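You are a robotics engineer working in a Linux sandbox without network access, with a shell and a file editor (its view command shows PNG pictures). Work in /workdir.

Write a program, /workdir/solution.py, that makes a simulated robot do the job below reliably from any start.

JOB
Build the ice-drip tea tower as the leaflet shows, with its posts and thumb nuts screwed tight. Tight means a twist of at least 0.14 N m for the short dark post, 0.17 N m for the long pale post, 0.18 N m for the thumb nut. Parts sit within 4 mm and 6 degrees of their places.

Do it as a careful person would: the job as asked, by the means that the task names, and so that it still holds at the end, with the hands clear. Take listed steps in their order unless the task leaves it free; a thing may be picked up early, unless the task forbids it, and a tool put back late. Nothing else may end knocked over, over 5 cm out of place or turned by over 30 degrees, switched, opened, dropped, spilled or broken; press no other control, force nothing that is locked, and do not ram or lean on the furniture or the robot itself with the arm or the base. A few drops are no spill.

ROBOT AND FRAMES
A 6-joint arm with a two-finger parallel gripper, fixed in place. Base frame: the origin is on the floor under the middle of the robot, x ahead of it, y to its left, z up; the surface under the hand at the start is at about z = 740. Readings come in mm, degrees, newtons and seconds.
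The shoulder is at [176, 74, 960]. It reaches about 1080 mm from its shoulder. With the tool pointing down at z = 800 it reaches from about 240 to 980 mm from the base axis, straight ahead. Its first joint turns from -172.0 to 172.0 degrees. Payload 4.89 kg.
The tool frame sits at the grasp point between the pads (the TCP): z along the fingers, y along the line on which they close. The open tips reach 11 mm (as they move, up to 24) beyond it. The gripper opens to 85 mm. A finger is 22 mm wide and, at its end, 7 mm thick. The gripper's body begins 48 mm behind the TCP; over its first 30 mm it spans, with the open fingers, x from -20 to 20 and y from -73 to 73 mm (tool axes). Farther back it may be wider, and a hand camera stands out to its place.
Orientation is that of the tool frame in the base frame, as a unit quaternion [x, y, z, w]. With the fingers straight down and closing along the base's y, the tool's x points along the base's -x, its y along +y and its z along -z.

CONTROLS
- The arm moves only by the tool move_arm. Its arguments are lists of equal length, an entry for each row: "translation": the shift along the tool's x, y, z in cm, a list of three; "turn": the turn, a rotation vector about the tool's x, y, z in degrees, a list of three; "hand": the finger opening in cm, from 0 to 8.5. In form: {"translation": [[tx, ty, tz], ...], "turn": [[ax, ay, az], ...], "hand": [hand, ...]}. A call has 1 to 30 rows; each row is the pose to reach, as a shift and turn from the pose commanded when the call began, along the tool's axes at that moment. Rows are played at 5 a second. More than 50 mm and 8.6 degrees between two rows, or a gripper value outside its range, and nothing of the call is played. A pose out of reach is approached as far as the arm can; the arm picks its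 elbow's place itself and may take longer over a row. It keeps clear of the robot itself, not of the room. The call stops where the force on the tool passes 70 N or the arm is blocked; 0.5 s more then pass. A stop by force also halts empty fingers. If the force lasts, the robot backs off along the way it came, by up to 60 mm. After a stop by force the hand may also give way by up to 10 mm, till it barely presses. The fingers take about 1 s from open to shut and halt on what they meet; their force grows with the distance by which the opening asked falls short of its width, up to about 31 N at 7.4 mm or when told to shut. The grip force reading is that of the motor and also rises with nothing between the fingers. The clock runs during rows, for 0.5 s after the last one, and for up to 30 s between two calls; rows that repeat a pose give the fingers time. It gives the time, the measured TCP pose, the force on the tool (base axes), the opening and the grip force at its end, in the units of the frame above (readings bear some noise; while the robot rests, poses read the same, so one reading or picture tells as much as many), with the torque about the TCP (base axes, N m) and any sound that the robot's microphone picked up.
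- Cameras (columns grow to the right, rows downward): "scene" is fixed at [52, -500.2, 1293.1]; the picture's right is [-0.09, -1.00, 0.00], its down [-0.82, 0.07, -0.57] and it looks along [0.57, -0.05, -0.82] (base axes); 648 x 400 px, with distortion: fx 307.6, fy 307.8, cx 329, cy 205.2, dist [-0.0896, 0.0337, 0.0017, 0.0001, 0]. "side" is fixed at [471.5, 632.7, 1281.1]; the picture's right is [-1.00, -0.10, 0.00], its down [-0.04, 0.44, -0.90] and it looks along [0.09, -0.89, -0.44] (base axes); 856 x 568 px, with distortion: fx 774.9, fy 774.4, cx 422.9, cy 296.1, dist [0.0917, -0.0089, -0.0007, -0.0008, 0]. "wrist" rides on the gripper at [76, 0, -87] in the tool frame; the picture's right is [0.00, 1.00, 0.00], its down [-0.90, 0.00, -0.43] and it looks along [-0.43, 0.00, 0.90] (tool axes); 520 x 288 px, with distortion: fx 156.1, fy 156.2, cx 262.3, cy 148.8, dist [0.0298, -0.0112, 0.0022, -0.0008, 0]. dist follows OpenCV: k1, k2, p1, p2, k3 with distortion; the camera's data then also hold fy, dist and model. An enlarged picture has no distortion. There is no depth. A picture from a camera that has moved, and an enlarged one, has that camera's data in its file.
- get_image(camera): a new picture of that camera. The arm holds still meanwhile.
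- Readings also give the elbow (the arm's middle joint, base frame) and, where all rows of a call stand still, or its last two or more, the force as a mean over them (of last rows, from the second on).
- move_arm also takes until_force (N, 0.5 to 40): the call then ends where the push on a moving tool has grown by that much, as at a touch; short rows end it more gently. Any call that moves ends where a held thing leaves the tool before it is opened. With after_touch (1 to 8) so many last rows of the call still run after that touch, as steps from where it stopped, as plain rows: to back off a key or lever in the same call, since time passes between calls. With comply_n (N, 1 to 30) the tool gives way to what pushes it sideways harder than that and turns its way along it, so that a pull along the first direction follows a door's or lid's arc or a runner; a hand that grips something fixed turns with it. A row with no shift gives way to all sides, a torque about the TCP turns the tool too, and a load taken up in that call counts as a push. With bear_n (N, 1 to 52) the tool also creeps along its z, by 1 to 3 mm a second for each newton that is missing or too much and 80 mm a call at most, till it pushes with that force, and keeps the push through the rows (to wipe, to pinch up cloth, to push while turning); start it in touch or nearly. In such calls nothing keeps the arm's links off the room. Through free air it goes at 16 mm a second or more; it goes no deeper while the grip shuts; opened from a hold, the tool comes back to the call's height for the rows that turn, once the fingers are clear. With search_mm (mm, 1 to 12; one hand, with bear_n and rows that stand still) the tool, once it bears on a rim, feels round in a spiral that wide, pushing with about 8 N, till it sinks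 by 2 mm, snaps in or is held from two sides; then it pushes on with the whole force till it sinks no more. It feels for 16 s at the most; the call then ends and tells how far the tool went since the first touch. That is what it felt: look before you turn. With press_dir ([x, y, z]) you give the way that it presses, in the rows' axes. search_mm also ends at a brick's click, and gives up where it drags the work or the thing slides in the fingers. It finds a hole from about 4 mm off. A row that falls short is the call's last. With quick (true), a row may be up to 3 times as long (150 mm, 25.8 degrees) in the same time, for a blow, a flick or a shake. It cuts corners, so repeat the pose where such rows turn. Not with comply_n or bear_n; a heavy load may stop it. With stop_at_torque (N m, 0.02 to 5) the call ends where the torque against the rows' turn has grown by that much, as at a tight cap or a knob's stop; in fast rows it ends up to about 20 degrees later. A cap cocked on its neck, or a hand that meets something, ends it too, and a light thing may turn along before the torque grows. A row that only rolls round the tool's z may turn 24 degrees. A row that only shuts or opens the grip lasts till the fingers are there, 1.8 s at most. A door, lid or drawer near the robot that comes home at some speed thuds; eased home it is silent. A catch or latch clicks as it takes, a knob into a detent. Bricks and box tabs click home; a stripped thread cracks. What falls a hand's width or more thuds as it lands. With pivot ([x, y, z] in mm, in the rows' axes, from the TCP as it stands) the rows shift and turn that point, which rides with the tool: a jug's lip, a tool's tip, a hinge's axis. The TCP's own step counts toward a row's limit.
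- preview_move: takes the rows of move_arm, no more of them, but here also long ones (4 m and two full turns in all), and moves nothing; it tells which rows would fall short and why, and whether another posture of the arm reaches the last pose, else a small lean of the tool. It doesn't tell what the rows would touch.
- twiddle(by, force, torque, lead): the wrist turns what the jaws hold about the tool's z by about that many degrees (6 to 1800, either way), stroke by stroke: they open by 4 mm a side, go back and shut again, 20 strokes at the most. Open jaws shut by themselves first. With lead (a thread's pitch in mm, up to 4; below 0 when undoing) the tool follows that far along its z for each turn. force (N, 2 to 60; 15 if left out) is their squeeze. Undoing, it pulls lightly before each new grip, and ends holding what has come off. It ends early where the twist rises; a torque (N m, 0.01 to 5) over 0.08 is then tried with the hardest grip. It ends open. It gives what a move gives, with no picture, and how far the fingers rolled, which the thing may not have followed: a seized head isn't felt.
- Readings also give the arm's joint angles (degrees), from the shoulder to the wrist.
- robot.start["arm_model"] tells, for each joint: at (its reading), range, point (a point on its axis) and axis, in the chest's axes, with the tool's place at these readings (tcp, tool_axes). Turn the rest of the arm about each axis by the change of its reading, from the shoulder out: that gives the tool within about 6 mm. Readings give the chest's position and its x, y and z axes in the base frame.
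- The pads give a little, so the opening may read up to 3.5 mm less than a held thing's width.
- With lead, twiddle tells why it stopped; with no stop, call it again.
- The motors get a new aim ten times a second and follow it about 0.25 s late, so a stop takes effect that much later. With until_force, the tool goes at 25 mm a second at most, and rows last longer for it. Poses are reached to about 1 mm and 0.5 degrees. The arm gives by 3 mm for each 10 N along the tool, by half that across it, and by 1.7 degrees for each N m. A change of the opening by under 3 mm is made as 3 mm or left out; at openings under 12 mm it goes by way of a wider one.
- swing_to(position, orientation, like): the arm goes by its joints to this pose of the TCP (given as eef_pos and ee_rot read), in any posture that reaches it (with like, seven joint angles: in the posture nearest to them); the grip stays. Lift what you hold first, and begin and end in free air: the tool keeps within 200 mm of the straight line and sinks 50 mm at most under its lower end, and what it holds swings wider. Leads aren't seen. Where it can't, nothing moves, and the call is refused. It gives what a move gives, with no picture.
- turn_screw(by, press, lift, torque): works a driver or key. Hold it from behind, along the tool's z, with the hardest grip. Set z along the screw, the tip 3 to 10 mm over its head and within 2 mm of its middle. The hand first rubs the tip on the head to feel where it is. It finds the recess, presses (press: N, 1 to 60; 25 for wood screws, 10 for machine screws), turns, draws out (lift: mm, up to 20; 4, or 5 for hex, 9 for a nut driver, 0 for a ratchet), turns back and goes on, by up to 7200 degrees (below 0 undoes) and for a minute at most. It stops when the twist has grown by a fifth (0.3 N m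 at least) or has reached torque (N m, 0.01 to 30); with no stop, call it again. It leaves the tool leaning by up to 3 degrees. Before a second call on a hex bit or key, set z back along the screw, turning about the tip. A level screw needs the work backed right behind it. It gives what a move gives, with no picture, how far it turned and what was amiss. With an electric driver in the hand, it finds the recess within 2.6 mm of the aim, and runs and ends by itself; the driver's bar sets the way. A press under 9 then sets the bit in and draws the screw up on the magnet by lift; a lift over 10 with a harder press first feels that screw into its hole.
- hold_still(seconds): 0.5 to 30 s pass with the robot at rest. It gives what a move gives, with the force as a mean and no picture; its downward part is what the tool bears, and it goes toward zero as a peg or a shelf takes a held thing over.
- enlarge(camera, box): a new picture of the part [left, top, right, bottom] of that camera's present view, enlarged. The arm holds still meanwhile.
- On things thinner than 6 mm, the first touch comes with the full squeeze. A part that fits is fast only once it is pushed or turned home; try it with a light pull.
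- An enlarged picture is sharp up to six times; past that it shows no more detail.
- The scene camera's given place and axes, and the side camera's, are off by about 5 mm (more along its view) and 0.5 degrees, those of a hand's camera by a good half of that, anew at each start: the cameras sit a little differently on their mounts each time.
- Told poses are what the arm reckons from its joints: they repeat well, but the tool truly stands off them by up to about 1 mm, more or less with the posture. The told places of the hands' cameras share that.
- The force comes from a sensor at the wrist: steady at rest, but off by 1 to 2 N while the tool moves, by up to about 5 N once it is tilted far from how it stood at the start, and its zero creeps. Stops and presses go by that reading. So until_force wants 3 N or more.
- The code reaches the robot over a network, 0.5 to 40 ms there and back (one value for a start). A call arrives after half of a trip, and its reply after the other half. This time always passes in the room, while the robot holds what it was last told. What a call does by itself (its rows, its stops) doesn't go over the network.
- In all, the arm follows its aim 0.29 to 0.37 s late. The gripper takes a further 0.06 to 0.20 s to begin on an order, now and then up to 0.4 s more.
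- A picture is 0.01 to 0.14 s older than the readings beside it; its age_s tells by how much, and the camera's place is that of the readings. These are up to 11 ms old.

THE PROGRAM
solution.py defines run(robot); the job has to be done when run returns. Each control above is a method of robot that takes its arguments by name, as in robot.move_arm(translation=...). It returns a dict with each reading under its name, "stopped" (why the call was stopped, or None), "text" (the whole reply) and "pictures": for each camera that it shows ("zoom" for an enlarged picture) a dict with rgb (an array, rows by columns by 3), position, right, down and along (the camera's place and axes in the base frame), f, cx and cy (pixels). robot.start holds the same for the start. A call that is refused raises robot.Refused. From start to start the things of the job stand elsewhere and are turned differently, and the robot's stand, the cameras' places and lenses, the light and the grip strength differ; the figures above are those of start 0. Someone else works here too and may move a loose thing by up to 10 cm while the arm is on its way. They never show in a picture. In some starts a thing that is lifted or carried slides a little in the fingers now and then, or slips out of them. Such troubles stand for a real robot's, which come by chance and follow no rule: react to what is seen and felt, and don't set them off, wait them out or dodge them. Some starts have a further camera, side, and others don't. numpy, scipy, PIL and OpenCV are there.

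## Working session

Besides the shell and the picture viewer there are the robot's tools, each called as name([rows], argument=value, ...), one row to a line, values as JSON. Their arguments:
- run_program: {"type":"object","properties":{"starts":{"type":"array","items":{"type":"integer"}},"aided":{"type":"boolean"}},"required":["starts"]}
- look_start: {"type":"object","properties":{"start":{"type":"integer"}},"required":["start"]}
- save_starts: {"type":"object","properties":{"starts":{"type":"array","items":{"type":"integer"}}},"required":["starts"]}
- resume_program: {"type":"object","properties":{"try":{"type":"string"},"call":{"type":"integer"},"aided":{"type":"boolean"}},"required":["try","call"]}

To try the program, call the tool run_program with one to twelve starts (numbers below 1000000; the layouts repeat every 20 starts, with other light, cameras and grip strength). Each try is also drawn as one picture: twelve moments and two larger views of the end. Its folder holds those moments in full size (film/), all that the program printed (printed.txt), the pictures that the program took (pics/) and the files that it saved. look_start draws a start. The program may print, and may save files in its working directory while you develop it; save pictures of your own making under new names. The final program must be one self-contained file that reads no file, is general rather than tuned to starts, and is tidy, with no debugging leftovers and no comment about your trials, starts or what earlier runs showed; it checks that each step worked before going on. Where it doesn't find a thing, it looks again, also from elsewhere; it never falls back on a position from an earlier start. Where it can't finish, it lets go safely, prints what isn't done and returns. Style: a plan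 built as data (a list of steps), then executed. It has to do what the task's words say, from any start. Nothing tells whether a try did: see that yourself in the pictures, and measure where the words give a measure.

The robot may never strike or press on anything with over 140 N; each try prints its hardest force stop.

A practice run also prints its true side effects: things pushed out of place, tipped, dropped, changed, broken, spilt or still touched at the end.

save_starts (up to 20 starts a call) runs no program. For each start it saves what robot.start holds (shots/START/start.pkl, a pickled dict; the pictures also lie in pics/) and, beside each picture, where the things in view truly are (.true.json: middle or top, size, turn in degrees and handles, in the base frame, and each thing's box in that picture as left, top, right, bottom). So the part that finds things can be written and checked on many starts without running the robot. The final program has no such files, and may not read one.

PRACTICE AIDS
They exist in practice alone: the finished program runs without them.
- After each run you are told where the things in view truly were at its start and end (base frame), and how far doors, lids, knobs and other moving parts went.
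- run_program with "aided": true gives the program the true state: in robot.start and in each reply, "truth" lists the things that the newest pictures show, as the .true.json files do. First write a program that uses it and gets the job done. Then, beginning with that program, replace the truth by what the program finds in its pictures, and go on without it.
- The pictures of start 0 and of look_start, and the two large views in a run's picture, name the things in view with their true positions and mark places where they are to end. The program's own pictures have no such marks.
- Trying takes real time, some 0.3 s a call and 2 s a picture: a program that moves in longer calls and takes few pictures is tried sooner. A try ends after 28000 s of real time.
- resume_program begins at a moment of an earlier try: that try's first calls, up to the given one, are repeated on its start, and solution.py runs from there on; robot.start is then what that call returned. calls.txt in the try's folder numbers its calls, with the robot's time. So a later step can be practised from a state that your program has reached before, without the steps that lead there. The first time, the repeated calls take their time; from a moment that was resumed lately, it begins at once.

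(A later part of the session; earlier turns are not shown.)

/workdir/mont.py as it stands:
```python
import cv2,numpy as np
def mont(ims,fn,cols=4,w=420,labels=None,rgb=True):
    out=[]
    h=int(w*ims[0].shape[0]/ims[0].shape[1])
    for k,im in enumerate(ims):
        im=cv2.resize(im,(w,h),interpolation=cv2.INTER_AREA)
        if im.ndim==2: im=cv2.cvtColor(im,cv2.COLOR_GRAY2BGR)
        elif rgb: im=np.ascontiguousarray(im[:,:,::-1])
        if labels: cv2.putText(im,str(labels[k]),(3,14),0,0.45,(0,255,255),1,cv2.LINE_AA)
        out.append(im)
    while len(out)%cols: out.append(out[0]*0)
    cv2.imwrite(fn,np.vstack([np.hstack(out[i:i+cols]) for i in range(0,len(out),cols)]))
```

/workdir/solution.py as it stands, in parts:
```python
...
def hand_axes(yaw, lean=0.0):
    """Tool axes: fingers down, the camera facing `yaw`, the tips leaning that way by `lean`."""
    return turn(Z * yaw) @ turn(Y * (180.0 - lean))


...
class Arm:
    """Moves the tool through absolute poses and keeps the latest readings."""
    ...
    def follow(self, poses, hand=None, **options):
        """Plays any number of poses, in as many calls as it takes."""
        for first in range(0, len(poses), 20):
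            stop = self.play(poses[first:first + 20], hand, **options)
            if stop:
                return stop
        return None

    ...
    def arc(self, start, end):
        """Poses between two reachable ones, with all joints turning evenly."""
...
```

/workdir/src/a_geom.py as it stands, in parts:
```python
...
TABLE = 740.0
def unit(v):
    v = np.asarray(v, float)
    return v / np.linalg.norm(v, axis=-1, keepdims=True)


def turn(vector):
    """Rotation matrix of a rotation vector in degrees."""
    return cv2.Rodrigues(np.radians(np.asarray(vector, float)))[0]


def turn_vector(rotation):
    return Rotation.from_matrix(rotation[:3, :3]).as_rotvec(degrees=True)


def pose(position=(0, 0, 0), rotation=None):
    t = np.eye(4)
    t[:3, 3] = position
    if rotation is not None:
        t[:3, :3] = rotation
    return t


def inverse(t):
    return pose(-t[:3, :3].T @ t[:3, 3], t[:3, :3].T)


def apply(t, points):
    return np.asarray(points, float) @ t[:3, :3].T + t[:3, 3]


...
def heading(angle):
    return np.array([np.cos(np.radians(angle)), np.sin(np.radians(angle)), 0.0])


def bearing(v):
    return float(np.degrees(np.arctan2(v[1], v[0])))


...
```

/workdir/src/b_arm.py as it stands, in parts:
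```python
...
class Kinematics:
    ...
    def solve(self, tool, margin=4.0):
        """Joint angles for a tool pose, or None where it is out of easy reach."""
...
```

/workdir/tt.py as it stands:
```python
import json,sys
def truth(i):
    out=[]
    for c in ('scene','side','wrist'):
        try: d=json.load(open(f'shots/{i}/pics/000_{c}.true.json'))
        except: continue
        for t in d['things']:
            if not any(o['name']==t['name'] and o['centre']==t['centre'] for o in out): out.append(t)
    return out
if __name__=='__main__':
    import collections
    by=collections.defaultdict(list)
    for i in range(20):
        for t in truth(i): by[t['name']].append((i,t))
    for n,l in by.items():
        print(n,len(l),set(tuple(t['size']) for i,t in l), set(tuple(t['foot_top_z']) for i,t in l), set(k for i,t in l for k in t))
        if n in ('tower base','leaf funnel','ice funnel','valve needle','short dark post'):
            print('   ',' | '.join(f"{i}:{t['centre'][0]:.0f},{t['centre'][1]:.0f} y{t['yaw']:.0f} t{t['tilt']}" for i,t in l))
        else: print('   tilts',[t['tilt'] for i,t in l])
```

View /workdir/v/a.png

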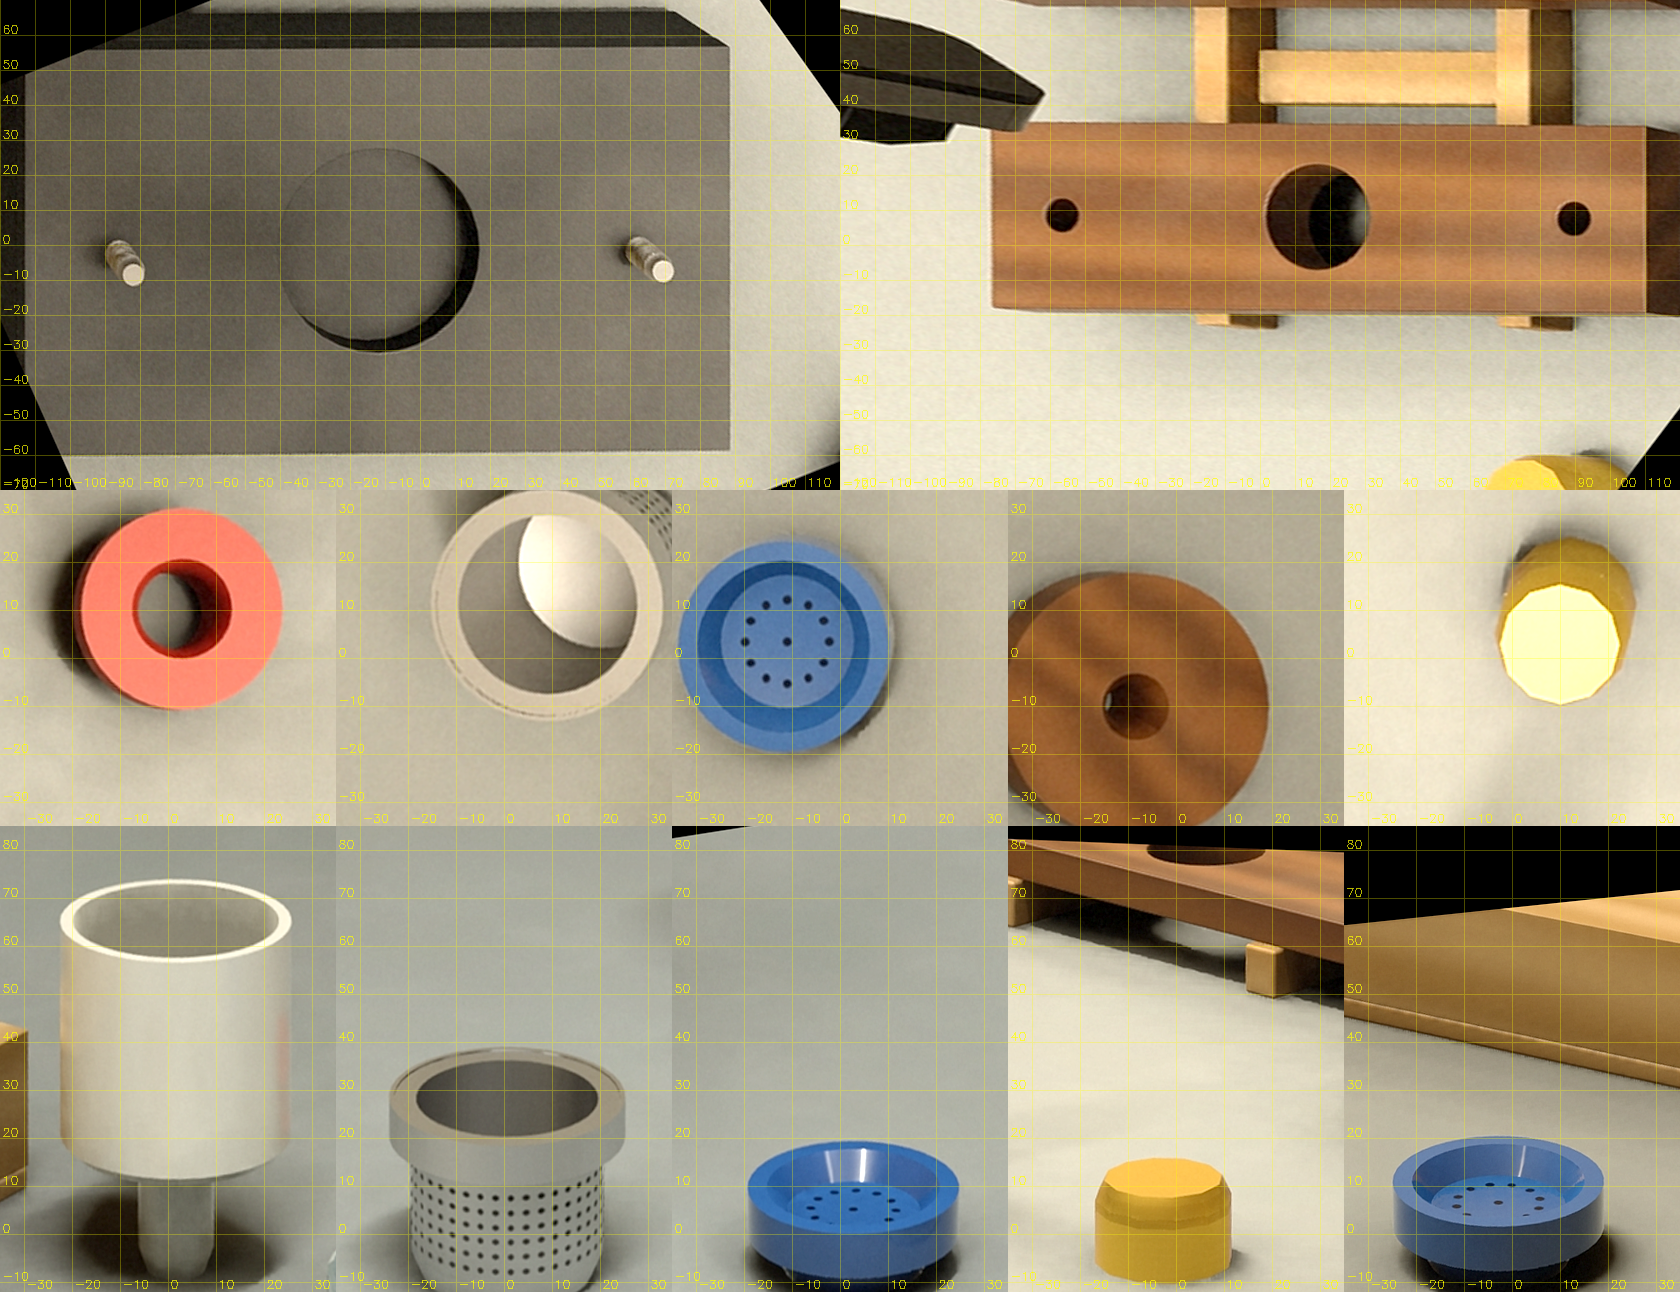

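```bash
cd /workdir && cat > src/c_shapes.py <<'E'


# ----------------------------------------------------------------------------
# Shapes: stacks of prisms and cylinders, with the edges that a camera can see
# ----------------------------------------------------------------------------

def polygon(radius, corners, phase=0.0):
    return np.array([radius * heading(phase + 360.0 * i / corners)[:2] for i in range(corners)])


def rectangle(length, width):
    return np.array([[1, 1], [-1, 1], [-1, -1], [1, -1]]) * [length / 2, width / 2]


def prism_planes(corners, bottom, top):
    """Rows (a, b, c, d) with a x + b y + c z + d <= 0 inside the prism."""
    sides = np.roll(corners, -1, 0) - corners
    normals = unit(np.c_[sides[:, 1], -sides[:, 0]])
    walls = np.c_[normals, np.zeros(len(corners)), -(normals * corners).sum(1)]
    return np.vstack([walls, [0, 0, 1, -top], [0, 0, -1, bottom]])


def hidden(points, eye, solids, slack=0.6):
    """Which points lie behind or inside one of the convex solids, seen from the eye."""
    result = np.zeros(len(points), bool)
    for planes in solids:
        here = points @ planes[:, :3].T + planes[:, 3] + slack
        there = planes[:, :3] @ eye + planes[:, 3] + slack
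        crossing = here / np.where(np.abs(here - there) < 1e-9, 1e-9, here - there)
        enter = np.where(here > 0, np.where(there > 0, 2.0, crossing), 0.0).max(1)
        leave = np.where((here <= 0) & (there > 0), crossing, 1.0).min(1)
        result |= enter < leave
    return result


class Shape:
    """A thing's form. The origin is the middle of its foot, and z runs up its axis."""

    def __init__(self, spacing=3.0):
        self.spacing = spacing
        self.samples = np.zeros((0, 4, 3))      # point, tangent, and the two adjoining faces' normals
        self.skin = np.zeros((0, 2, 3))         # point and normal
        self.cylinders, self.solids = [], []
        self.height = self.radius = 0.0

    def add_edge(self, points, tangents, first, second):
        self.samples = np.vstack([self.samples, np.stack(np.broadcast_arrays(points, tangents, first, second), 1)])

    def add_skin(self, points, normals):
        self.skin = np.vstack([self.skin, np.stack(np.broadcast_arrays(points, normals), 1)])

    def along(self, a, b):
        count = max(2, int(np.linalg.norm(b - a) / self.spacing))
        return a + (b - a) * ((np.arange(count) + 0.5) / count)[:, None]

    def around(self, radius):
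        count = max(8, int(2 * np.pi * radius / self.spacing))
        return np.c_[polygon(1.0, count), np.zeros(count)]

    def circle(self, radius, z, face=None, wall=True, x=0.0):
        """A circular edge, seen where its flat face or its outer wall faces the camera."""
        out = self.around(radius)
        first = out if face is None else face * Z
        self.add_edge(out * radius + [x, 0, z], np.cross(Z, out), first, out if wall else first)
        return self

    def hole(self, radius, z, face=1, x=0.0):
        return self.circle(radius, z, face, False, x)

    def add_solid(self, corners, bottom, top):
        self.solids.append(prism_planes(corners, bottom, top))
        self.height = max(self.height, top)
        self.radius = max(self.radius, np.linalg.norm(corners, axis=1).max())

    def cylinder(self, radius, bottom, top, ends=(-1, 1), x=0.0, skin=True):
        self.add_solid(polygon(radius, 16) + [x, 0], bottom, top)
        self.cylinders.append((radius, self.along(np.array([x, 0, bottom]), np.array([x, 0, top]))))
        for face in ends:
            self.circle(radius, top if face > 0 else bottom, face, x=x)
        if skin:
            out = self.around(radius)[::3]
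            for z in np.linspace(bottom, top, 2 + int(np.ceil((top - bottom) / 14)))[1:-1]:
                self.add_skin(out * radius + [x, 0, z], out)
        return self

    def face(self, radius, z, side=1):
        """Points on a flat ring that show the thing's colour."""
        self.add_skin(self.around(radius)[::2] * radius + Z * z, side * Z)
        return self

    def prism(self, corners, bottom, top, skin=True):
        self.add_solid(corners, bottom, top)
        normals = self.solids[-1][:len(corners), :3]
        points = np.c_[corners, np.zeros(len(corners))]
        for i, (a, b) in enumerate(zip(points, np.roll(points, -1, 0))):
            self.add_edge(self.along(a, b) + Z * top, unit(b - a), normals[i], Z)
            self.add_edge(self.along(a, b) + Z * bottom, unit(b - a), normals[i], -Z)
            self.add_edge(self.along(a + Z * bottom, a + Z * top), Z, normals[i], normals[i - 1])
            if skin:
                self.add_skin(self.along((a + b) / 2 + Z * bottom, (a + b) / 2 + Z * top)[1::3], normals[i])
        return self

    def board(self, length, width, bottom, top):
        self.prism(rectangle(length, width), bottom, top, skin=False)
        spots = np.array([[x * length, y * width, 0] for x in np.linspace(-0.45, 0.45, 10) for y in (-0.38, 0.38)])
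        self.add_skin(spots + Z * top, Z)
        self.add_skin(spots + Z * bottom, -Z)
        return self

    def edges(self, place, eye, covers=()):
        """Points and tangents of the edges seen from the eye when the thing is at this place."""
        local = apply(inverse(place), eye)
        point, tangent, first, second = self.samples.transpose(1, 0, 2)
        rays = unit(local - point)
        facing = np.maximum((rays * first).sum(1), (rays * second).sum(1)) > 0.08
        points, tangents = [point[facing]], [tangent[facing]]
        for radius, axis in self.cylinders:
            out = (local - axis[0]) * [1, 1, 0]
            distance = np.linalg.norm(out)
            if distance > radius * 1.05:
                slant = radius / distance
                for side in (-1, 1):
                    outline = slant * out + side * np.sqrt(1 - slant ** 2) * np.cross(Z, out)
                    points.append(axis + radius * outline / distance)
                    tangents.append(np.broadcast_to(Z, axis.shape))
        points, tangents = np.vstack(points), np.vstack(tangents)
        seen = ~hidden(points, local, self.solids)
        points, tangents = apply(place, points[seen]), tangents[seen] @ place[:3, :3].T
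        seen = ~hidden(points, eye, covers, -1.0)
        return points[seen], tangents[seen]

    def surface(self, place, eye, covers=()):
        """Points of the thing's surface seen from the eye."""
        local = apply(inverse(place), eye)
        point, normal = self.skin.transpose(1, 0, 2)
        point = point[(unit(local - point) * normal).sum(1) > 0.3]
        point = apply(place, point[~hidden(point, local, self.solids)])
        return point[~hidden(point, eye, covers, -1.0)]

    def placed(self, place):
        return [planes @ inverse(place) for planes in self.solids]


STUD = 74.0         # the studs' distance from the tower's axis
BASE_TOP = 22.0


def post_shape(length):
    shape = Shape().prism(polygon(14.43, 6, 30), 0, length).cylinder(4, length, length + 21.5, (1,), skin=False)
    return shape.face(9, length).hole(4.5, 0, -1)


def glass_shape(bottom, top, marks):
    shape = Shape().cylinder(28, bottom, top).hole(25.2, top).face(12, top)
    for z in marks:
        shape.circle(28.2, z)
    return shape


def nut_shape():
    shape = Shape(2.0).cylinder(14.3, 0, 13.5, (-1,)).cylinder(12.3, 16.9, 17, (1,), skin=False)
    return shape.face(8, 17).face(9, 0, -1).hole(4.5, 0, -1)


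SHAPES = {
    'base': Shape(5.0).board(204, 116, 0, BASE_TOP).hole(29.2, BASE_TOP)
    .cylinder(4, BASE_TOP, 33, (), STUD, False).hole(3.1, 34, x=STUD)
    .cylinder(4, BASE_TOP, 33, (), -STUD, False).hole(3.1, 34, x=-STUD),
    'shelf': Shape(4.0).board(192, 54, 0, 10).hole(15.3, 10).hole(4.8, 10, x=STUD).hole(4.8, 10, x=-STUD),
    'rack': Shape(5.0).board(220, 60, 0, 36),
    'dark post': post_shape(76),
    'pale post': post_shape(92),
    'beaker': glass_shape(0, 66, (17.5, 36, 54.5)),
    'ice funnel': glass_shape(26, 92, (45, 63, 81)).cylinder(7.5, 0, 26, (), skin=False),
    'leaf funnel': Shape().cylinder(24, 26, 72).hole(21.3, 72).cylinder(7.5, 0, 26, (), skin=False),
    'ring': Shape().cylinder(21, 9, 18).cylinder(14.5, 0, 9, (), skin=False).hole(10.5, 18).face(16, 18)
    .face(18, 9, -1).hole(8.3, 0, -1).hole(12.5, 0, -1),
    'basket': Shape().cylinder(24.3, 28, 36).cylinder(20.2, 0, 28, ()).hole(19, 36).face(21.7, 36),
    'plate': Shape().cylinder(22, 7, 16).cylinder(17.5, 0, 7, (), skin=False).hole(18, 16).face(20, 16).face(16, 16)
    .face(12, 0, -1).hole(16, 0, -1),
    'lid': Shape().cylinder(28, 8, 17).cylinder(24.3, 0, 8, (), skin=False).hole(7, 17).face(20, 17)
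    .face(15, 0, -1).hole(22.5, 0, -1),
    'nut': nut_shape(),
    'needle': Shape(2.0).cylinder(10, 84, 101.5).cylinder(3, 45, 84, (), skin=False).face(5, 101.5),
}
E
cat > src/d_view.py <<'E'


# ----------------------------------------------------------------------------
# Pictures, and fitting shapes to their edges
# ----------------------------------------------------------------------------

class View:
    """One picture with its camera. `mount` corrects the told camera pose, `covers` are solids in the way."""

    def __init__(self, picture, mount, covers=()):
        axes = Rotation.from_matrix(np.column_stack([picture[k] for k in ('right', 'down', 'along')]))
        self.told = pose(picture['position'], axes.as_matrix())
        self.mount, self.covers = mount, list(covers)
        self.f, self.centre = picture['f'], np.array([picture['cx'], picture['cy']])
        self.dist = picture.get('dist')
        self.rgb = cv2.GaussianBlur(picture['rgb'].astype(np.float32), (0, 0), 0.8)
        self.size = np.array(self.rgb.shape[1::-1])
        self.fields = {}

    @property
    def pose(self):
        return self.told @ self.mount

    @property
    def eye(self):
        return self.pose[:3, 3]

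    def project(self, points, camera=None):
        local = apply(inverse(self.pose if camera is None else camera), points)
        flat = np.clip(local[..., :2] / np.maximum(local[..., 2:], 1e-3), -3, 3)
        if self.dist is not None:
            square = (flat ** 2).sum(-1, keepdims=True)
            flat = flat * (1 + self.dist[0] * square + self.dist[1] * square ** 2)
        return flat * self.f + self.centre

    def inside(self, pixels, margin=2.0):
        return np.all((pixels >= margin) & (pixels <= self.size - 1 - margin), -1)

    def scale(self, point):
        """Pixels to a millimetre at this point."""
        return self.f / max(apply(inverse(self.pose), point)[2], 30.0)

    @staticmethod
    def sample(image, pixels):
        pixels = np.ascontiguousarray(pixels, np.float32)
        return cv2.remap(image, pixels, None, cv2.INTER_LINEAR, borderMode=cv2.BORDER_REPLICATE)

    def outline(self, shape, place, covers=()):
        """The shape's visible edge points, their pixels and the edges' normals in the picture."""
        points, tangents = shape.edges(place, self.eye, self.covers + list(covers))
        pixels = self.project(points)
        along = self.project(points + tangents * 0.1) - pixels + 1e-9
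        return points, pixels, unit(along[:, ::-1] * [1, -1])

    def field(self, blur):
        """Edge strength and doubled edge direction, as a vector of length up to one per pixel."""
        blur = 2 ** (round(2 * np.log2(max(blur, 0.5))) / 2)
        if blur not in self.fields:
            logs = np.log(self.rgb + 14)
            dx, dy = (cv2.Sobel(logs, -1, i, 1 - i, scale=1 / 8) for i in (1, 0))
            vector = np.dstack([(dx * dx - dy * dy).mean(2), (2 * dx * dy).mean(2)])
            vector /= (dx * dx + dy * dy).mean(2, keepdims=True) + 0.02 ** 2
            self.fields[blur] = cv2.GaussianBlur(vector, (0, 0), blur) * np.hypot(1, blur / 1.6)
        return self.fields[blur]

    def match(self, pixels, normals, reach):
        """How far along each normal the likeliest edge lies, and how clear it is (0 to 1)."""
        steps = np.arange(-np.ceil(reach) - 1.5, np.ceil(reach) + 1.6, 0.5)
        side = normals[:, ::-1] * [1, -1]
        line = pixels[:, None] + steps[:, None] * normals[:, None]
        profile = sum(self.sample(self.rgb, line + s * side[:, None]) for s in (-1.2, 0, 1.2)) / 3
        slope = np.linalg.norm(profile[:, 2:] - profile[:, :-2], axis=2)
        contrast = slope[:, 1:-1] / (np.linalg.norm(profile[:, 2:-2], axis=2) + 24)
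        before, middle, after = slope[:, :-2], slope[:, 1:-1], slope[:, 2:]
        clear = np.where((middle >= before) & (middle > after), contrast ** 2 / (contrast ** 2 + 0.02 ** 2), 0)
        offsets = steps[2:-2] + 0.25 * (after - before) / np.maximum(2 * middle - before - after, 1e-6)
        best = (clear * np.exp(-0.7 * (steps[2:-2] / reach) ** 2)).argmax(1)
        rows = np.arange(len(pixels))
        return np.clip(offsets[rows, best], -reach - 1, reach + 1), clear[rows, best]


def nudged(place, frame, change):
    """The place after a small shift and turn, both given in the axes of `frame` and about its origin."""
    return frame @ pose(change[:3], turn(change[3:])) @ inverse(frame) @ place


def edge_pairs(view, shape, place, reach, covers=()):
    """Model points, the pixels of the edges found near them, the normals there, and weights."""
    points, pixels, normals = view.outline(shape, place, covers)
    keep = view.inside(pixels, 3)
    points, pixels, normals = points[keep], pixels[keep], normals[keep]
    if len(points) < 4:
        return None
    offsets, clear = view.match(pixels, normals, max(1.5, reach * view.scale(points.mean(0))))
    return points, pixels + offsets[:, None] * normals, normals, clear


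def misfit(view, pairs, move=None, camera=None):
    points, found, normals, _ = pairs
    return ((view.project(points if move is None else apply(move, points), camera) - found) * normals).sum(1)


def robust_step(residuals, weights, count, slack, spread, pull=None):
    """The change of `count` numbers that best lowers the residuals, outliers aside."""
    start = residuals(np.zeros(count))
    slopes = np.column_stack([(residuals(0.05 * e) - start) / 0.05 for e in np.eye(count)])
    change, pull = np.zeros(count), np.zeros(count) if pull is None else pull
    stiffness = 1 / np.asarray(slack, float) ** 2
    for width in (2 * spread, spread, spread):
        trust = weights / (1 + ((start + slopes @ change) / width) ** 2) ** 2
        change = np.linalg.solve(slopes.T @ (trust[:, None] * slopes) + np.diag(stiffness),
                                 -slopes.T @ (trust * start) - stiffness * pull)
    return change


def refine(shape, place, views, slack, frame=None, covers=(), reaches=(3.0, 2.0, 1.2, 0.8, 0.6)):
    """Fits the place to the pictures. `slack` tells how freely it may shift and turn in `frame` (0: not at all)."""
    free = np.flatnonzero(slack)
    frame = pose(apply(place, Z * shape.height / 2)) if frame is None else frame
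    total = np.zeros(len(free))

    def spread_out(change):
        full = np.zeros(6)
        full[free] = change
        return full

    for reach in reaches:
        found = [(v, edge_pairs(v, shape, place, reach, covers)) for v in views]
        found = [(v, pairs) for v, pairs in found if pairs is not None]
        if not found:
            break

        def residuals(change):
            move = nudged(np.eye(4), frame, spread_out(change))
            return np.concatenate([misfit(v, pairs, move) for v, pairs in found])

        width = max(0.8, 0.6 * reach * max(v.scale(place[:3, 3]) for v, _ in found))
        change = robust_step(residuals, np.concatenate([pairs[3] for _, pairs in found]), len(free),
                             np.asarray(slack)[free], width, total)
        total += change
        place = nudged(place, frame, spread_out(change))
    return place


def support(shape, place, views, covers=()):
    """The share of the shape's visible edges that the pictures bear out, and how many points that rests on."""
    hits = []
    for view in views:
        points, pixels, normals = view.outline(shape, place, covers)
        keep = view.inside(pixels, 3)
        if keep.sum() >= 4:
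            width = max(1.2, 0.5 * view.scale(place[:3, 3]))
            offsets, clear = view.match(pixels[keep], normals[keep], width)
            doubled = np.c_[normals[:, 0] ** 2 - normals[:, 1] ** 2, 2 * normals[:, 0] * normals[:, 1]][keep]
            vector = view.sample(view.field(0.5), (pixels[keep] + offsets[:, None] * normals[keep])[None])[0]
            aligned = np.clip((unit(vector + 1e-9) * doubled).sum(1), 0, 1) ** 2
            hits.append(clear * aligned * np.exp(-0.5 * (offsets / width) ** 2))
    hits = np.concatenate(hits) if hits else np.zeros(0)
    return (float(hits.mean()) if len(hits) else 0.0), len(hits)


def calibrate(mount, things, views, reaches=(5, 4, 3, 2, 1.5, 1, 0.7, 0.7)):
    """Corrects the hand camera's mount in place, with the (shape, place) pairs of things on the table.

    Returns the things' corrected places.
    """
    places = [place for _, place in things]
    for reach in reaches:
        found = [(i, v, edge_pairs(v, things[i][0], places[i], reach)) for i in range(len(things)) for v in views]
        found = [item for item in found if item[2] is not None]

        def moves(change):
            return [nudged(np.eye(4), pose(p[:3, 3]), [c[0], c[1], 0, 0, 0, c[2]])
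                    for p, c in zip(places, change[6:].reshape(-1, 3))]

        def residuals(change):
            camera, move = mount @ pose(change[:3], turn(change[3:6])), moves(change)
            return np.concatenate([misfit(v, pairs, move[i], v.told @ camera) for i, v, pairs in found])

        count = 6 + 3 * len(things)
        pull = np.r_[mount[:3, 3], turn_vector(mount), np.zeros(count - 6)]
        change = robust_step(residuals, np.concatenate([pairs[3] for _, _, pairs in found]), count,
                             np.r_[[1.5] * 3, [0.2] * 3, [5.0] * (count - 6)], max(0.9, reach * 0.8), pull)
        places = [move @ place for move, place in zip(moves(change), places)]
        mount[:] = mount @ pose(change[:3], turn(change[3:6]))
    return places
E
cat > dev.py <<'E'
import pickle,glob,sys,time,json,os
from mont import mont
for f in sorted(glob.glob('/workdir/src/[a-y]_*.py')): exec(compile(open(f).read(),f,'exec'))
np.set_printoptions(precision=2,suppress=True,linewidth=170)
NAMES={'tower base':'base','glass beaker':'beaker','tower shelf':'shelf','seat ring':'ring','leaf funnel':'leaf funnel','leaf basket':'basket','drip plate':'plate','ice funnel':'ice funnel','funnel lid':'lid','valve needle':'needle','short dark post':'dark post','long pale post':'pale post','thumb nut':'nut'}
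def draw(view,items,zoom=1,crop=None):
    im=(255*np.clip(view.rgb/255*1.3,0,1)).astype(np.uint8)
    im=cv2.resize(im,None,fx=zoom,fy=zoom,interpolation=cv2.INTER_CUBIC)
    for sh,T in items:
        p,uv,n=view.outline(sh,T)
        for q in uv[view.inside(uv,0)]:
            q=(q+0.5)*zoom-0.5
            cv2.circle(im,(int(q[0]*16),int(q[1]*16)),10,(0,255,0),-1,cv2.LINE_AA,4)
    if crop:
        c=(view.project(crop[0])+0.5)*zoom;r=crop[1]*view.scale(crop[0])*zoom
        im=cv2.getRectSubPix(im,(int(2*r),int(2*r)),tuple(map(float,c)))
    return im
def tpose(t):
    n=NAMES[t['name']]
    return n,pose([*t['centre'][:2],t['foot_top_z'][0]],turn(Z*t['yaw']))
E
cat > t2.py <<'E'
from dev import *
ims=[]
for s in (0,6,12,15):
    d=pickle.load(open(f'runs/005_start{s}/data.pkl','rb'))
    M=[inverse(pose(x['reply']['eef_pos'],Rotation.from_quat(x['reply']['ee_rot']).as_matrix()))@View(x['pic'],np.eye(4)).told for x in d['shots']]
    print('told mount',np.mean([m[:3,3] for m in M],0),np.std([m[:3,3] for m in M],0),np.mean([turn_vector(m) for m in M],0),np.std([turn_vector(m) for m in M],0))
    for top in (20,22,24):
      for st in (74,):
        sh=Shape(5.0).board(204, 116, 0, top).hole(29.2, top).cylinder(4, top, 33, (), st, False).hole(3.1, 34, x=st).cylinder(4, top, 33, (), -st, False).hole(3.1, 34, x=-st)
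        mount=np.eye(4)
        views=[View(x['pic'],mount) for x in d['shots']]
        T=tpose(d['truth'][0])[1]
        t=time.time();P=calibrate(mount,[(sh,T)],views)[0]
        print(s,top,st,mount[:3,3],turn_vector(mount),P[:3,3]-T[:3,3],support(sh,P,views),round(time.time()-t,2))
        if top==22: ims.append(draw(views[-2],[(sh,P)],3,(P[:3,3]+Z*22,130)))
mont(ims,'v/a.png',cols=2,w=760)
E
python3 t2.py
```

```text
told mount [ 76.61  -0.54 -86.08] [0.52 0.55 0.15] [-19.98 -20.01  88.48] [0.04 0.06 0.04]
0 20 74 [-0.28 -0.9   1.36] [-0.18  0.07  0.23] [-1.08 -0.16  0.  ] (0.8133053453833523, 1744) 0.29
0 22 74 [-0.12 -0.29 -0.3 ] [-0.22  0.05  0.21] [-1.04 -0.23  0.  ] (0.8171321449863852, 1750) 0.26
0 24 74 [-0.16  0.48 -2.09] [-0.23  0.06  0.22] [-1.04 -0.21  0.  ] (0.7966507266817647, 1754) 0.27
told mount [ 76.87  -0.56 -85.95] [0.74 0.71 0.18] [-19.96 -19.95  88.37] [0.06 0.06 0.05]
6 20 74 [ 0.3  -0.57 -4.4 ] [-0.02  0.02 -0.11] [-1.92 -0.05  0.  ] (0.7776184730567796, 1883) 0.24
6 22 74 [ 0.27  0.1  -5.99] [-0.04  0.03 -0.12] [-1.88 -0.1   0.  ] (0.7749602527424944, 1885) 0.23
6 24 74 [ 0.14  0.83 -7.79] [-0.07  0.05 -0.12] [-1.9  -0.12  0.  ] (0.7468907345799358, 1887) 0.23
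told mount [ 76.57   0.63 -86.15] [0.58 0.62 0.14] [-19.98 -19.99  88.37] [0.03 0.06 0.04]
12 20 74 [ 3.55 -1.22  3.91] [-0.21 -0.11 -0.2 ] [0.46 0.96 0.  ] (0.812857229025164, 1846) 0.25
12 22 74 [ 3.52 -0.51  2.22] [-0.23 -0.1  -0.2 ] [0.47 0.96 0.  ] (0.8068074237720945, 1848) 0.24
12 24 74 [3.56 0.29 0.36] [-0.24 -0.11 -0.2 ] [0.47 0.97 0.  ] (0.7701979097157742, 1850) 0.24
told mount [ 77.01   0.4  -85.96] [0.63 0.76 0.18] [-19.96 -19.96  88.36] [0.07 0.06 0.05]
15 20 74 [ 2.82 -1.74  0.33] [ 0.23 -0.15 -0.04] [-0.23  1.38  0.  ] (0.8443773721627266, 1923) 0.25
15 22 74 [ 2.9  -1.02 -1.27] [ 0.22 -0.17 -0.04] [-0.21  1.35  0.  ] (0.853638856370359, 1923) 0.28
15 24 74 [ 2.93 -0.18 -3.04] [ 0.22 -0.17 -0.04] [-0.2   1.35  0.  ] (0.8310610010226741, 1926) 0.26
```

View /workdir/v/a.png

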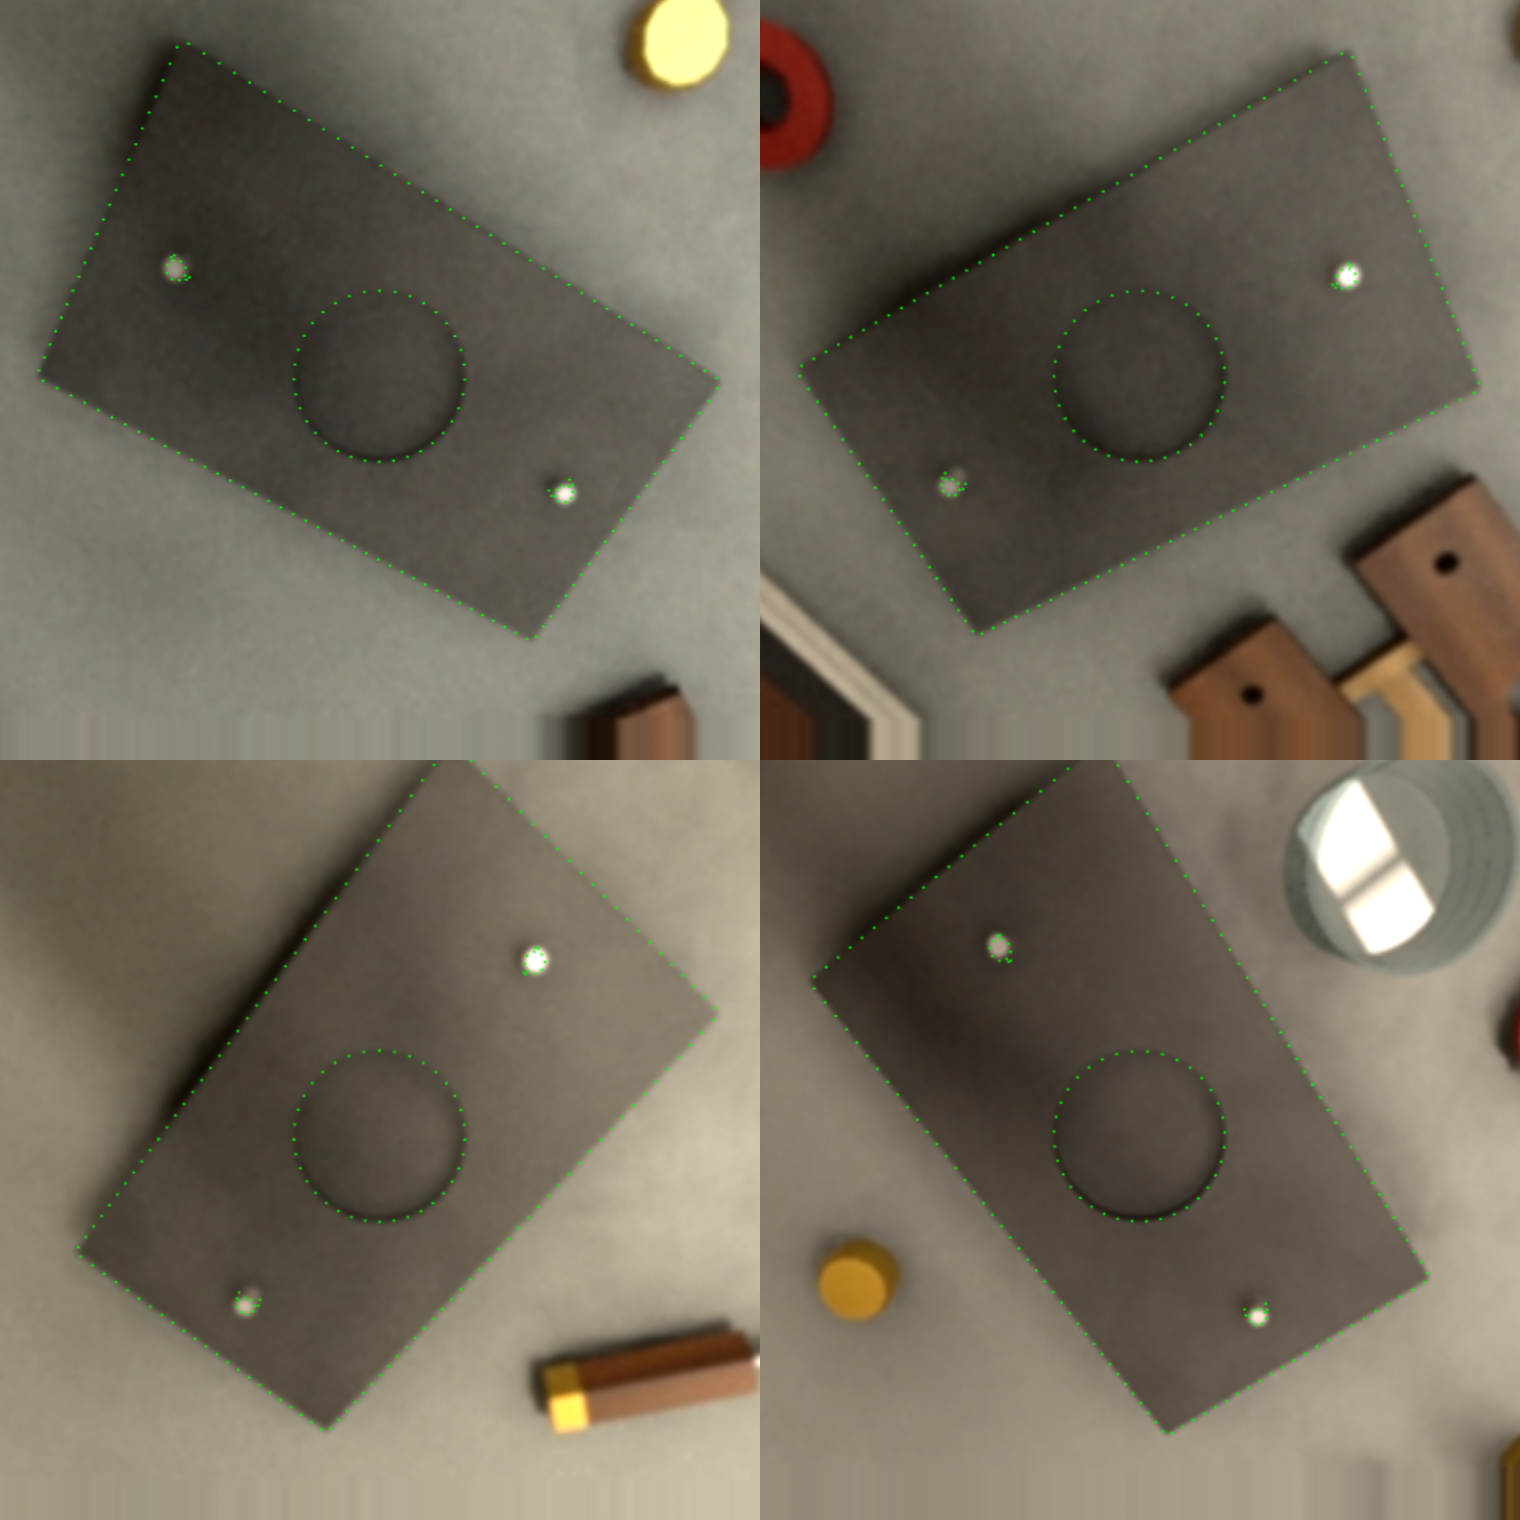

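```bash
cd /workdir && cat > t3.py <<'E'
from dev import *
for s in (0,12):
    d=pickle.load(open(f'runs/005_start{s}/data.pkl','rb'))
    for x in d['shots']:
        T=pose(x['reply']['eef_pos'],Rotation.from_quat(x['reply']['ee_rot']).as_matrix());C=View(x['pic'],np.eye(4)).told
        m=inverse(T)@C; a=inverse(x['aim'])@C
        print(x['tag'],T[:3,3],'mount',m[:3,3],turn_vector(m),'vs aim',a[:3,3],turn_vector(a),'world',C[:3,3]-apply(T,[76.5,0,-86]))
E
python3 t3.py
```

```text
survey [ 572.1   90.4 1079.8] mount [ 77.48  -0.04 -86.17] [-19.92 -20.06  88.47] vs aim [ 77.32  -0.27 -86.1 ] [-20.03 -19.8   88.55] world [-0.96 -0.21  0.18]
survey [ 561.9 -135.1 1080. ] mount [ 77.1   -0.97 -86.  ] [-20.   -19.91  88.41] vs aim [ 77.33  -1.48 -86.  ] [-19.99 -19.93  88.47] world [-0.83 -0.78  0.  ]
survey [ 458.3 -334.9 1080. ] mount [ 76.84  -0.42 -86.24] [-19.96 -20.08  88.52] vs aim [ 76.61  -1.17 -86.1 ] [-20.09 -20.11  88.4 ] world [-0.53 -0.11  0.24]
survey [ 279.4 -471.9 1080. ] mount [ 76.46  -0.96 -86.25] [-19.96 -19.92  88.43] vs aim [ 76.1   -1.87 -86.2 ] [-20.12 -19.81  88.4 ] world [-0.85 -0.44  0.25]
survey [  59.4 -519.4 1079.9] mount [ 75.79  -0.63 -86.07] [-20.   -20.04  88.55] vs aim [ 75.9  -1.2 -86.4] [-19.64 -19.88  88.4 ] world [-0.63 -0.71  0.07]
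survey [ 127.2 -767.5 1079.8] mount [ 76.16  -0.98 -85.89] [-20.03 -20.02  88.49] vs aim [ 75.71  -0.61 -85.7 ] [-19.89 -20.15  88.51] world [-0.95 -0.43 -0.11]
survey [ 361.3 -708.6 1079.8] mount [ 76.42  -1.28 -86.09] [-19.92 -19.93  88.42] vs aim [ 76.76  -0.18 -85.6 ] [-19.96 -20.27  88.67] world [-1.15 -0.56  0.1 ]
survey [ 565.1 -581.7 1080. ] mount [ 76.69  -1.08 -86.1 ] [-20.07 -19.99  88.47] vs aim [ 76.29  -1.61 -86.1 ] [-20.08 -19.97  88.39] world [-0.94 -0.57  0.1 ]
survey [ 719.7 -396.8 1080. ] mount [ 76.67  -0.65 -86.29] [-20.   -20.07  88.55] vs aim [ 77.04  -0.93 -86.1 ] [-20.05 -20.24  88.48] world [-0.48 -0.47  0.29]
survey [ 809.8 -174.6 1079.9] mount [ 76.99  -0.36 -86.2 ] [-19.95 -19.97  88.45] vs aim [ 77.13  -1.37 -86.1 ] [-19.91 -20.04  88.77] world [-0.56 -0.23  0.2 ]
survey [ 826.7   66.2 1080. ] mount [ 77.03  -0.71 -85.94] [-20.03 -19.97  88.44] vs aim [ 77.29  -1.48 -86.1 ] [-19.86 -19.95  88.39] world [-0.46 -0.75 -0.06]
base [ 480.1 -373.9  932.3] mount [ 75.54   0.41 -85.89] [-19.96 -20.08  88.5 ] vs aim [ 75.29   0.7  -86.5 ] [-19.67 -20.01  88.67] world [-0.9  -0.54 -0.12]
base [ 481.7 -404.4  911.9] mount [ 76.02  -0.74 -85.77] [-19.99 -20.09  88.5 ] vs aim [ 75.21  -0.59 -86.  ] [-19.73 -19.97  88.59] world [-0.71 -0.52 -0.23]
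base [ 480.1 -374.3 1011.8] mount [ 77.06  -0.53 -86.19] [-19.95 -19.99  88.52] vs aim [ 76.97  -0.65 -86.  ] [-19.79 -20.13  88.35] world [-0.53 -0.56  0.19]
base [ 479.6 -393.7  931.5] mount [ 76.88   0.83 -86.09] [-20.01 -20.03  88.48] vs aim [ 76.46   0.67 -85.7 ] [-20.   -19.93  88.61] world [-0.84 -0.36  0.09]
survey [ 572.4   89.8 1079.9] mount [ 75.97   1.33 -86.25] [-20.   -20.08  88.38] vs aim [ 75.58   0.94 -86.3 ] [-19.9  -20.01  88.52] world [0.3  1.4  0.25]
survey [ 562.3 -135.1 1079.8] mount [ 76.23   0.92 -86.22] [-19.98 -19.97  88.34] vs aim [ 76.11   0.51 -86.  ] [-19.92 -20.06  88.25] world [0.49 0.82 0.22]
survey [ 458.4 -334.6 1079.9] mount [ 76.59   1.13 -86.24] [-19.96 -20.03  88.29] vs aim [ 76.48   1.16 -86.  ] [-20.04 -20.14  88.52] world [0.66 0.92 0.24]
survey [ 279.6 -471.5 1079.9] mount [ 77.01   0.59 -86.2 ] [-19.96 -19.96  88.37] vs aim [ 76.88   0.48 -86.1 ] [-19.95 -19.98  88.46] world [0.32 0.72 0.2 ]
survey [  59.4 -519.9 1079.7] mount [ 77.04   0.42 -86.38] [-19.95 -20.    88.43] vs aim [ 76.9  -0.4 -86.3] [-19.84 -19.84  88.29] world [0.42 0.54 0.38]
survey [ 127.3 -767.3 1079.9] mount [ 77.16   0.65 -86.02] [-19.96 -19.95  88.39] vs aim [ 77.27   1.03 -85.6 ] [-20.07 -20.22  88.39] world [0.59 0.72 0.02]
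survey [ 361.  -708.9 1080. ] mount [ 77.22   0.56 -86.33] [-19.95 -20.08  88.3 ] vs aim [ 77.21   0.55 -86.2 ] [-20.07 -20.11  88.3 ] world [0.24 0.89 0.33]
survey [ 565.4 -581.2 1079.7] mount [ 76.84   0.77 -86.34] [-19.96 -19.9   88.44] vs aim [ 77.02   0.61 -85.7 ] [-20.18 -20.06  88.18] world [0.36 0.76 0.34]
survey [ 720.4 -396.9 1080.1] mount [ 76.72   1.27 -85.95] [-19.94 -20.02  88.36] vs aim [ 76.39   1.09 -85.9 ] [-20.05 -20.07  88.31] world [ 0.46  1.2  -0.05]
survey [ 810.  -173.2 1080.2] mount [ 76.39   0.99 -86.1 ] [-20.04 -20.    88.4 ] vs aim [ 77.     0.71 -86.  ] [-20.25 -20.13  88.24] world [0.32 0.94 0.1 ]
survey [ 827.    67.2 1079.7] mount [ 76.05   0.84 -86.1 ] [-20.02 -20.05  88.4 ] vs aim [ 75.77   1.   -86.1 ] [-19.92 -19.82  88.64] world [0.38 0.88 0.1 ]
base [ 636.5 -358.8  931.8] mount [ 77.17  -1.25 -86.1 ] [-20.02 -19.92  88.31] vs aim [ 76.56  -0.12 -85.8 ] [-19.88 -20.19  88.37] world [0.24 1.4  0.1 ]
base [ 643.6 -387.3  911.9] mount [ 77.12   0.53 -85.98] [-19.96 -20.    88.39] vs aim [ 76.84   0.39 -86.1 ] [-19.83 -19.88  88.52] world [ 0.38  0.72 -0.01]
base [ 636.8 -358.7 1012.4] mount [ 75.7    0.9  -85.94] [-20.02 -19.89  88.35] vs aim [ 76.54   0.78 -85.9 ] [-20.13 -20.31  88.48] world [ 0.58  1.06 -0.06]
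base [ 640.2 -378.2  931.8] mount [ 75.35  -0.15 -86.11] [-19.99 -19.94  88.39] vs aim [ 76.04  -0.44 -85.7 ] [-20.1  -20.08  88.36] world [-0.01  1.16  0.12]
```

```bash
cd /workdir && cat > t3.py <<'E'
from dev import *
for s in (0,6,12,15):
    d=pickle.load(open(f'runs/005_start{s}/data.pkl','rb'))
    A=[];b=[]
    for x in d['shots']:
        C=View(x['pic'],np.eye(4)).told
        A.append(np.c_[C[:3,:3],np.eye(3)[:,:2]]);b.append(C[:3,3]-x['reply']['eef_pos'])
    A=np.vstack(A);b=np.concatenate(b);r=np.linalg.lstsq(A,b,rcond=None)[0]
    print(s,r,(A@r-b).reshape(-1,3).std(0))
E
python3 t3.py
```

```text
0 [  -0.14  -31.89 -110.57   -0.82   -0.41] [0.16 0.16 0.14]
6 [   0.01  -31.91 -110.36   -1.36   -0.01] [0.13 0.17 0.16]
12 [   0.05  -31.81 -110.6     0.26    0.99] [0.14 0.16 0.15]
15 [   0.01  -31.98 -110.41   -0.43    1.22] [0.12 0.13 0.2 ]
```

```bash
cd /workdir && cat > src/e_find.py <<'E'


# ----------------------------------------------------------------------------
# Finding things
# ----------------------------------------------------------------------------

CELL = 4.0
GRID = np.stack([*np.meshgrid(np.arange(-1100, 1400, CELL), np.arange(-1300, 1300, CELL), indexing='ij')], -1)
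GRID = np.dstack([GRID, np.full(GRID.shape[:2], TABLE)])


def chroma(rgb):
    logs = np.log(rgb + 6.0)
    return np.stack([logs[..., 0] - logs[..., 1], logs[..., 2] - logs[..., 1]], -1)


def commonest_chroma(rgb):
    """The chroma that most of the fairly bright and fairly grey pixels share."""
    values = chroma(rgb[rgb[..., 1] > 45])
    counts, *sides = np.histogram2d(*values.T, bins=100, range=[[-0.5, 0.5]] * 2)
    peak = np.unravel_index(ndimage.gaussian_filter(counts, 1.5).argmax(), counts.shape)
    rough = np.array([side[i] + 0.005 for side, i in zip(sides, peak)])
    return np.median(values[np.linalg.norm(values - rough, axis=1) < 0.06], axis=0)


def largest_patch(mask):
    labels, count = ndimage.label(mask)
    return labels == 1 + np.bincount(labels.ravel(), minlength=2)[1:].argmax()


def table_cells(views, grey):
    """The cells of the grid in which the pictures show the table's bare top."""
    votes = np.zeros(GRID.shape[:2])
    for view in views:
        pixels = view.project(GRID)
        rgb = view.sample(view.rgb, pixels)
        bare = (np.linalg.norm(chroma(rgb) - grey, axis=-1) < 0.09) & (rgb[..., 1] > 35)
        votes += view.inside(pixels) * np.where(bare, 1, -0.6)
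    return largest_patch(ndimage.binary_opening(votes > 0, iterations=5))


def table_sector(scene, origin):
    """The bearings between which the table lies within the arm's reach."""
    height, width = scene.rgb.shape[:2]
    grey = commonest_chroma(scene.rgb[height // 4:-height // 4, width // 4:-width // 4])
    cells = GRID[table_cells([scene], grey)] - origin
    cells = cells[np.abs(np.hypot(cells[:, 0], cells[:, 1]) - 680) < 280]
    return np.percentile(np.degrees(np.arctan2(cells[:, 1], cells[:, 0])), [0.5, 99.5])
E
python3 - <<'E'
from dev import *
from tt import truth
for i in range(20):
    s=pickle.load(open(f'shots/{i}/start.pkl','rb'))
    az=[bearing(np.array(t['centre'])-[60,0,0]) for t in truth(i)]
    t=time.time();print(i,table_sector(View(s['pictures']['scene'],np.eye(4)),np.array([60,0,0])),round(min(az)),round(max(az)),round(time.time()-t,2))
E
```

```text
0 [-90.    12.75] -83 2 0.13
1 [-92.     2.33] -82 -5 0.16
2 [-102.73   11.38] -84 -21 0.1
3 [-87.87  23.16] -82 -1 0.07
4 [-95.95  14.22] -91 -15 0.08
5 [-74.82  14.26] -75 -2 0.07
6 [-93.09   7.69] -87 -17 0.07
7 [-102.43   10.01] -74 -2 0.07
8 [-95.51  16.03] -75 5 0.07
9 [-86.19  16.7 ] -72 3 0.07
10 [-86.97  14.65] -80 -12 0.08
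11 [-77.5   22.74] -64 0 0.07
12 [-81.42  14.98] -74 -5 0.07
13 [-86.08  11.68] -86 -12 0.07
14 [-93.97  15.19] -80 0 0.07
15 [-90.    13.41] -69 -5 0.07
16 [-91.09   9.78] -83 -9 0.07
17 [-93.53  12.71] -71 -8 0.07
18 [-84.38  13.6 ] -88 -20 0.07
19 [-105.42   16.6 ] -92 -4 0.07
```

```bash
cd /workdir && cat > exp_collect.py <<'E'

import pickle
def run(robot):
    arm=Arm(robot); log=open('log.txt','w'); out=[]
    def shot(tag,box):
        r=robot.enlarge(camera='wrist',box=box)
        out.append(dict(tag=tag,pic=r['pictures']['zoom'],reply={k:v for k,v in arm.reply.items() if k not in('pictures','truth')},aim=arm.aim.copy()))
    def go(T):
        assert arm.kin.solve(T) is not None,T
        s=arm.follow(arm.arc(arm.aim,T)+[T]); print(s,(inverse(T)@arm.tool)[:3,3].round(2),turn_vector(inverse(T)@arm.tool).round(2),(arm.kin.solve(T)-arm.joints).round(1),file=log)
    t=arm.aim.copy();t[2,3]=1080;arm.move(t,85)
    lo,hi=table_sector(View(robot.start['pictures']['scene'],np.eye(4)),arm.kin.origin)
    if abs(bearing(t[:3,3]-arm.kin.origin)-hi)<abs(bearing(t[:3,3]-arm.kin.origin)-lo): lo,hi=hi,lo
    for r,lean,azs in ((580,0,np.linspace(lo,hi,6)),(760,14,np.linspace(hi,lo,9)[1:-1])):
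        for az in azs:
            go(pose(np.array([60,0,1070.])+heading(az)*r,hand_axes(az,lean)));shot('survey',[110,0,414,168])
    b=[t for t in robot.start['truth'] if t['name']=='tower base'][0]
    c=np.array([*b['centre'][:2],762.]);az=bearing(c-[60,0,0])
    for dy,h,back in ((-120,170,0),(-30,150,30),(60,170,0),(140,170,-20)):
        T=pose(c+Z*h+heading(az+dy)*back,hand_axes(az+dy))
        if arm.kin.solve(T) is None: continue
        go(T);shot('base',[132,24,392,168])
    pickle.dump(dict(shots=out,truth=robot.start['truth'],start={k:v for k,v in robot.start.items()}),open('data.pkl','wb'))
E
cat src/[a-e]_*.py exp_collect.py > solution.py
```

```text
(no output)
```

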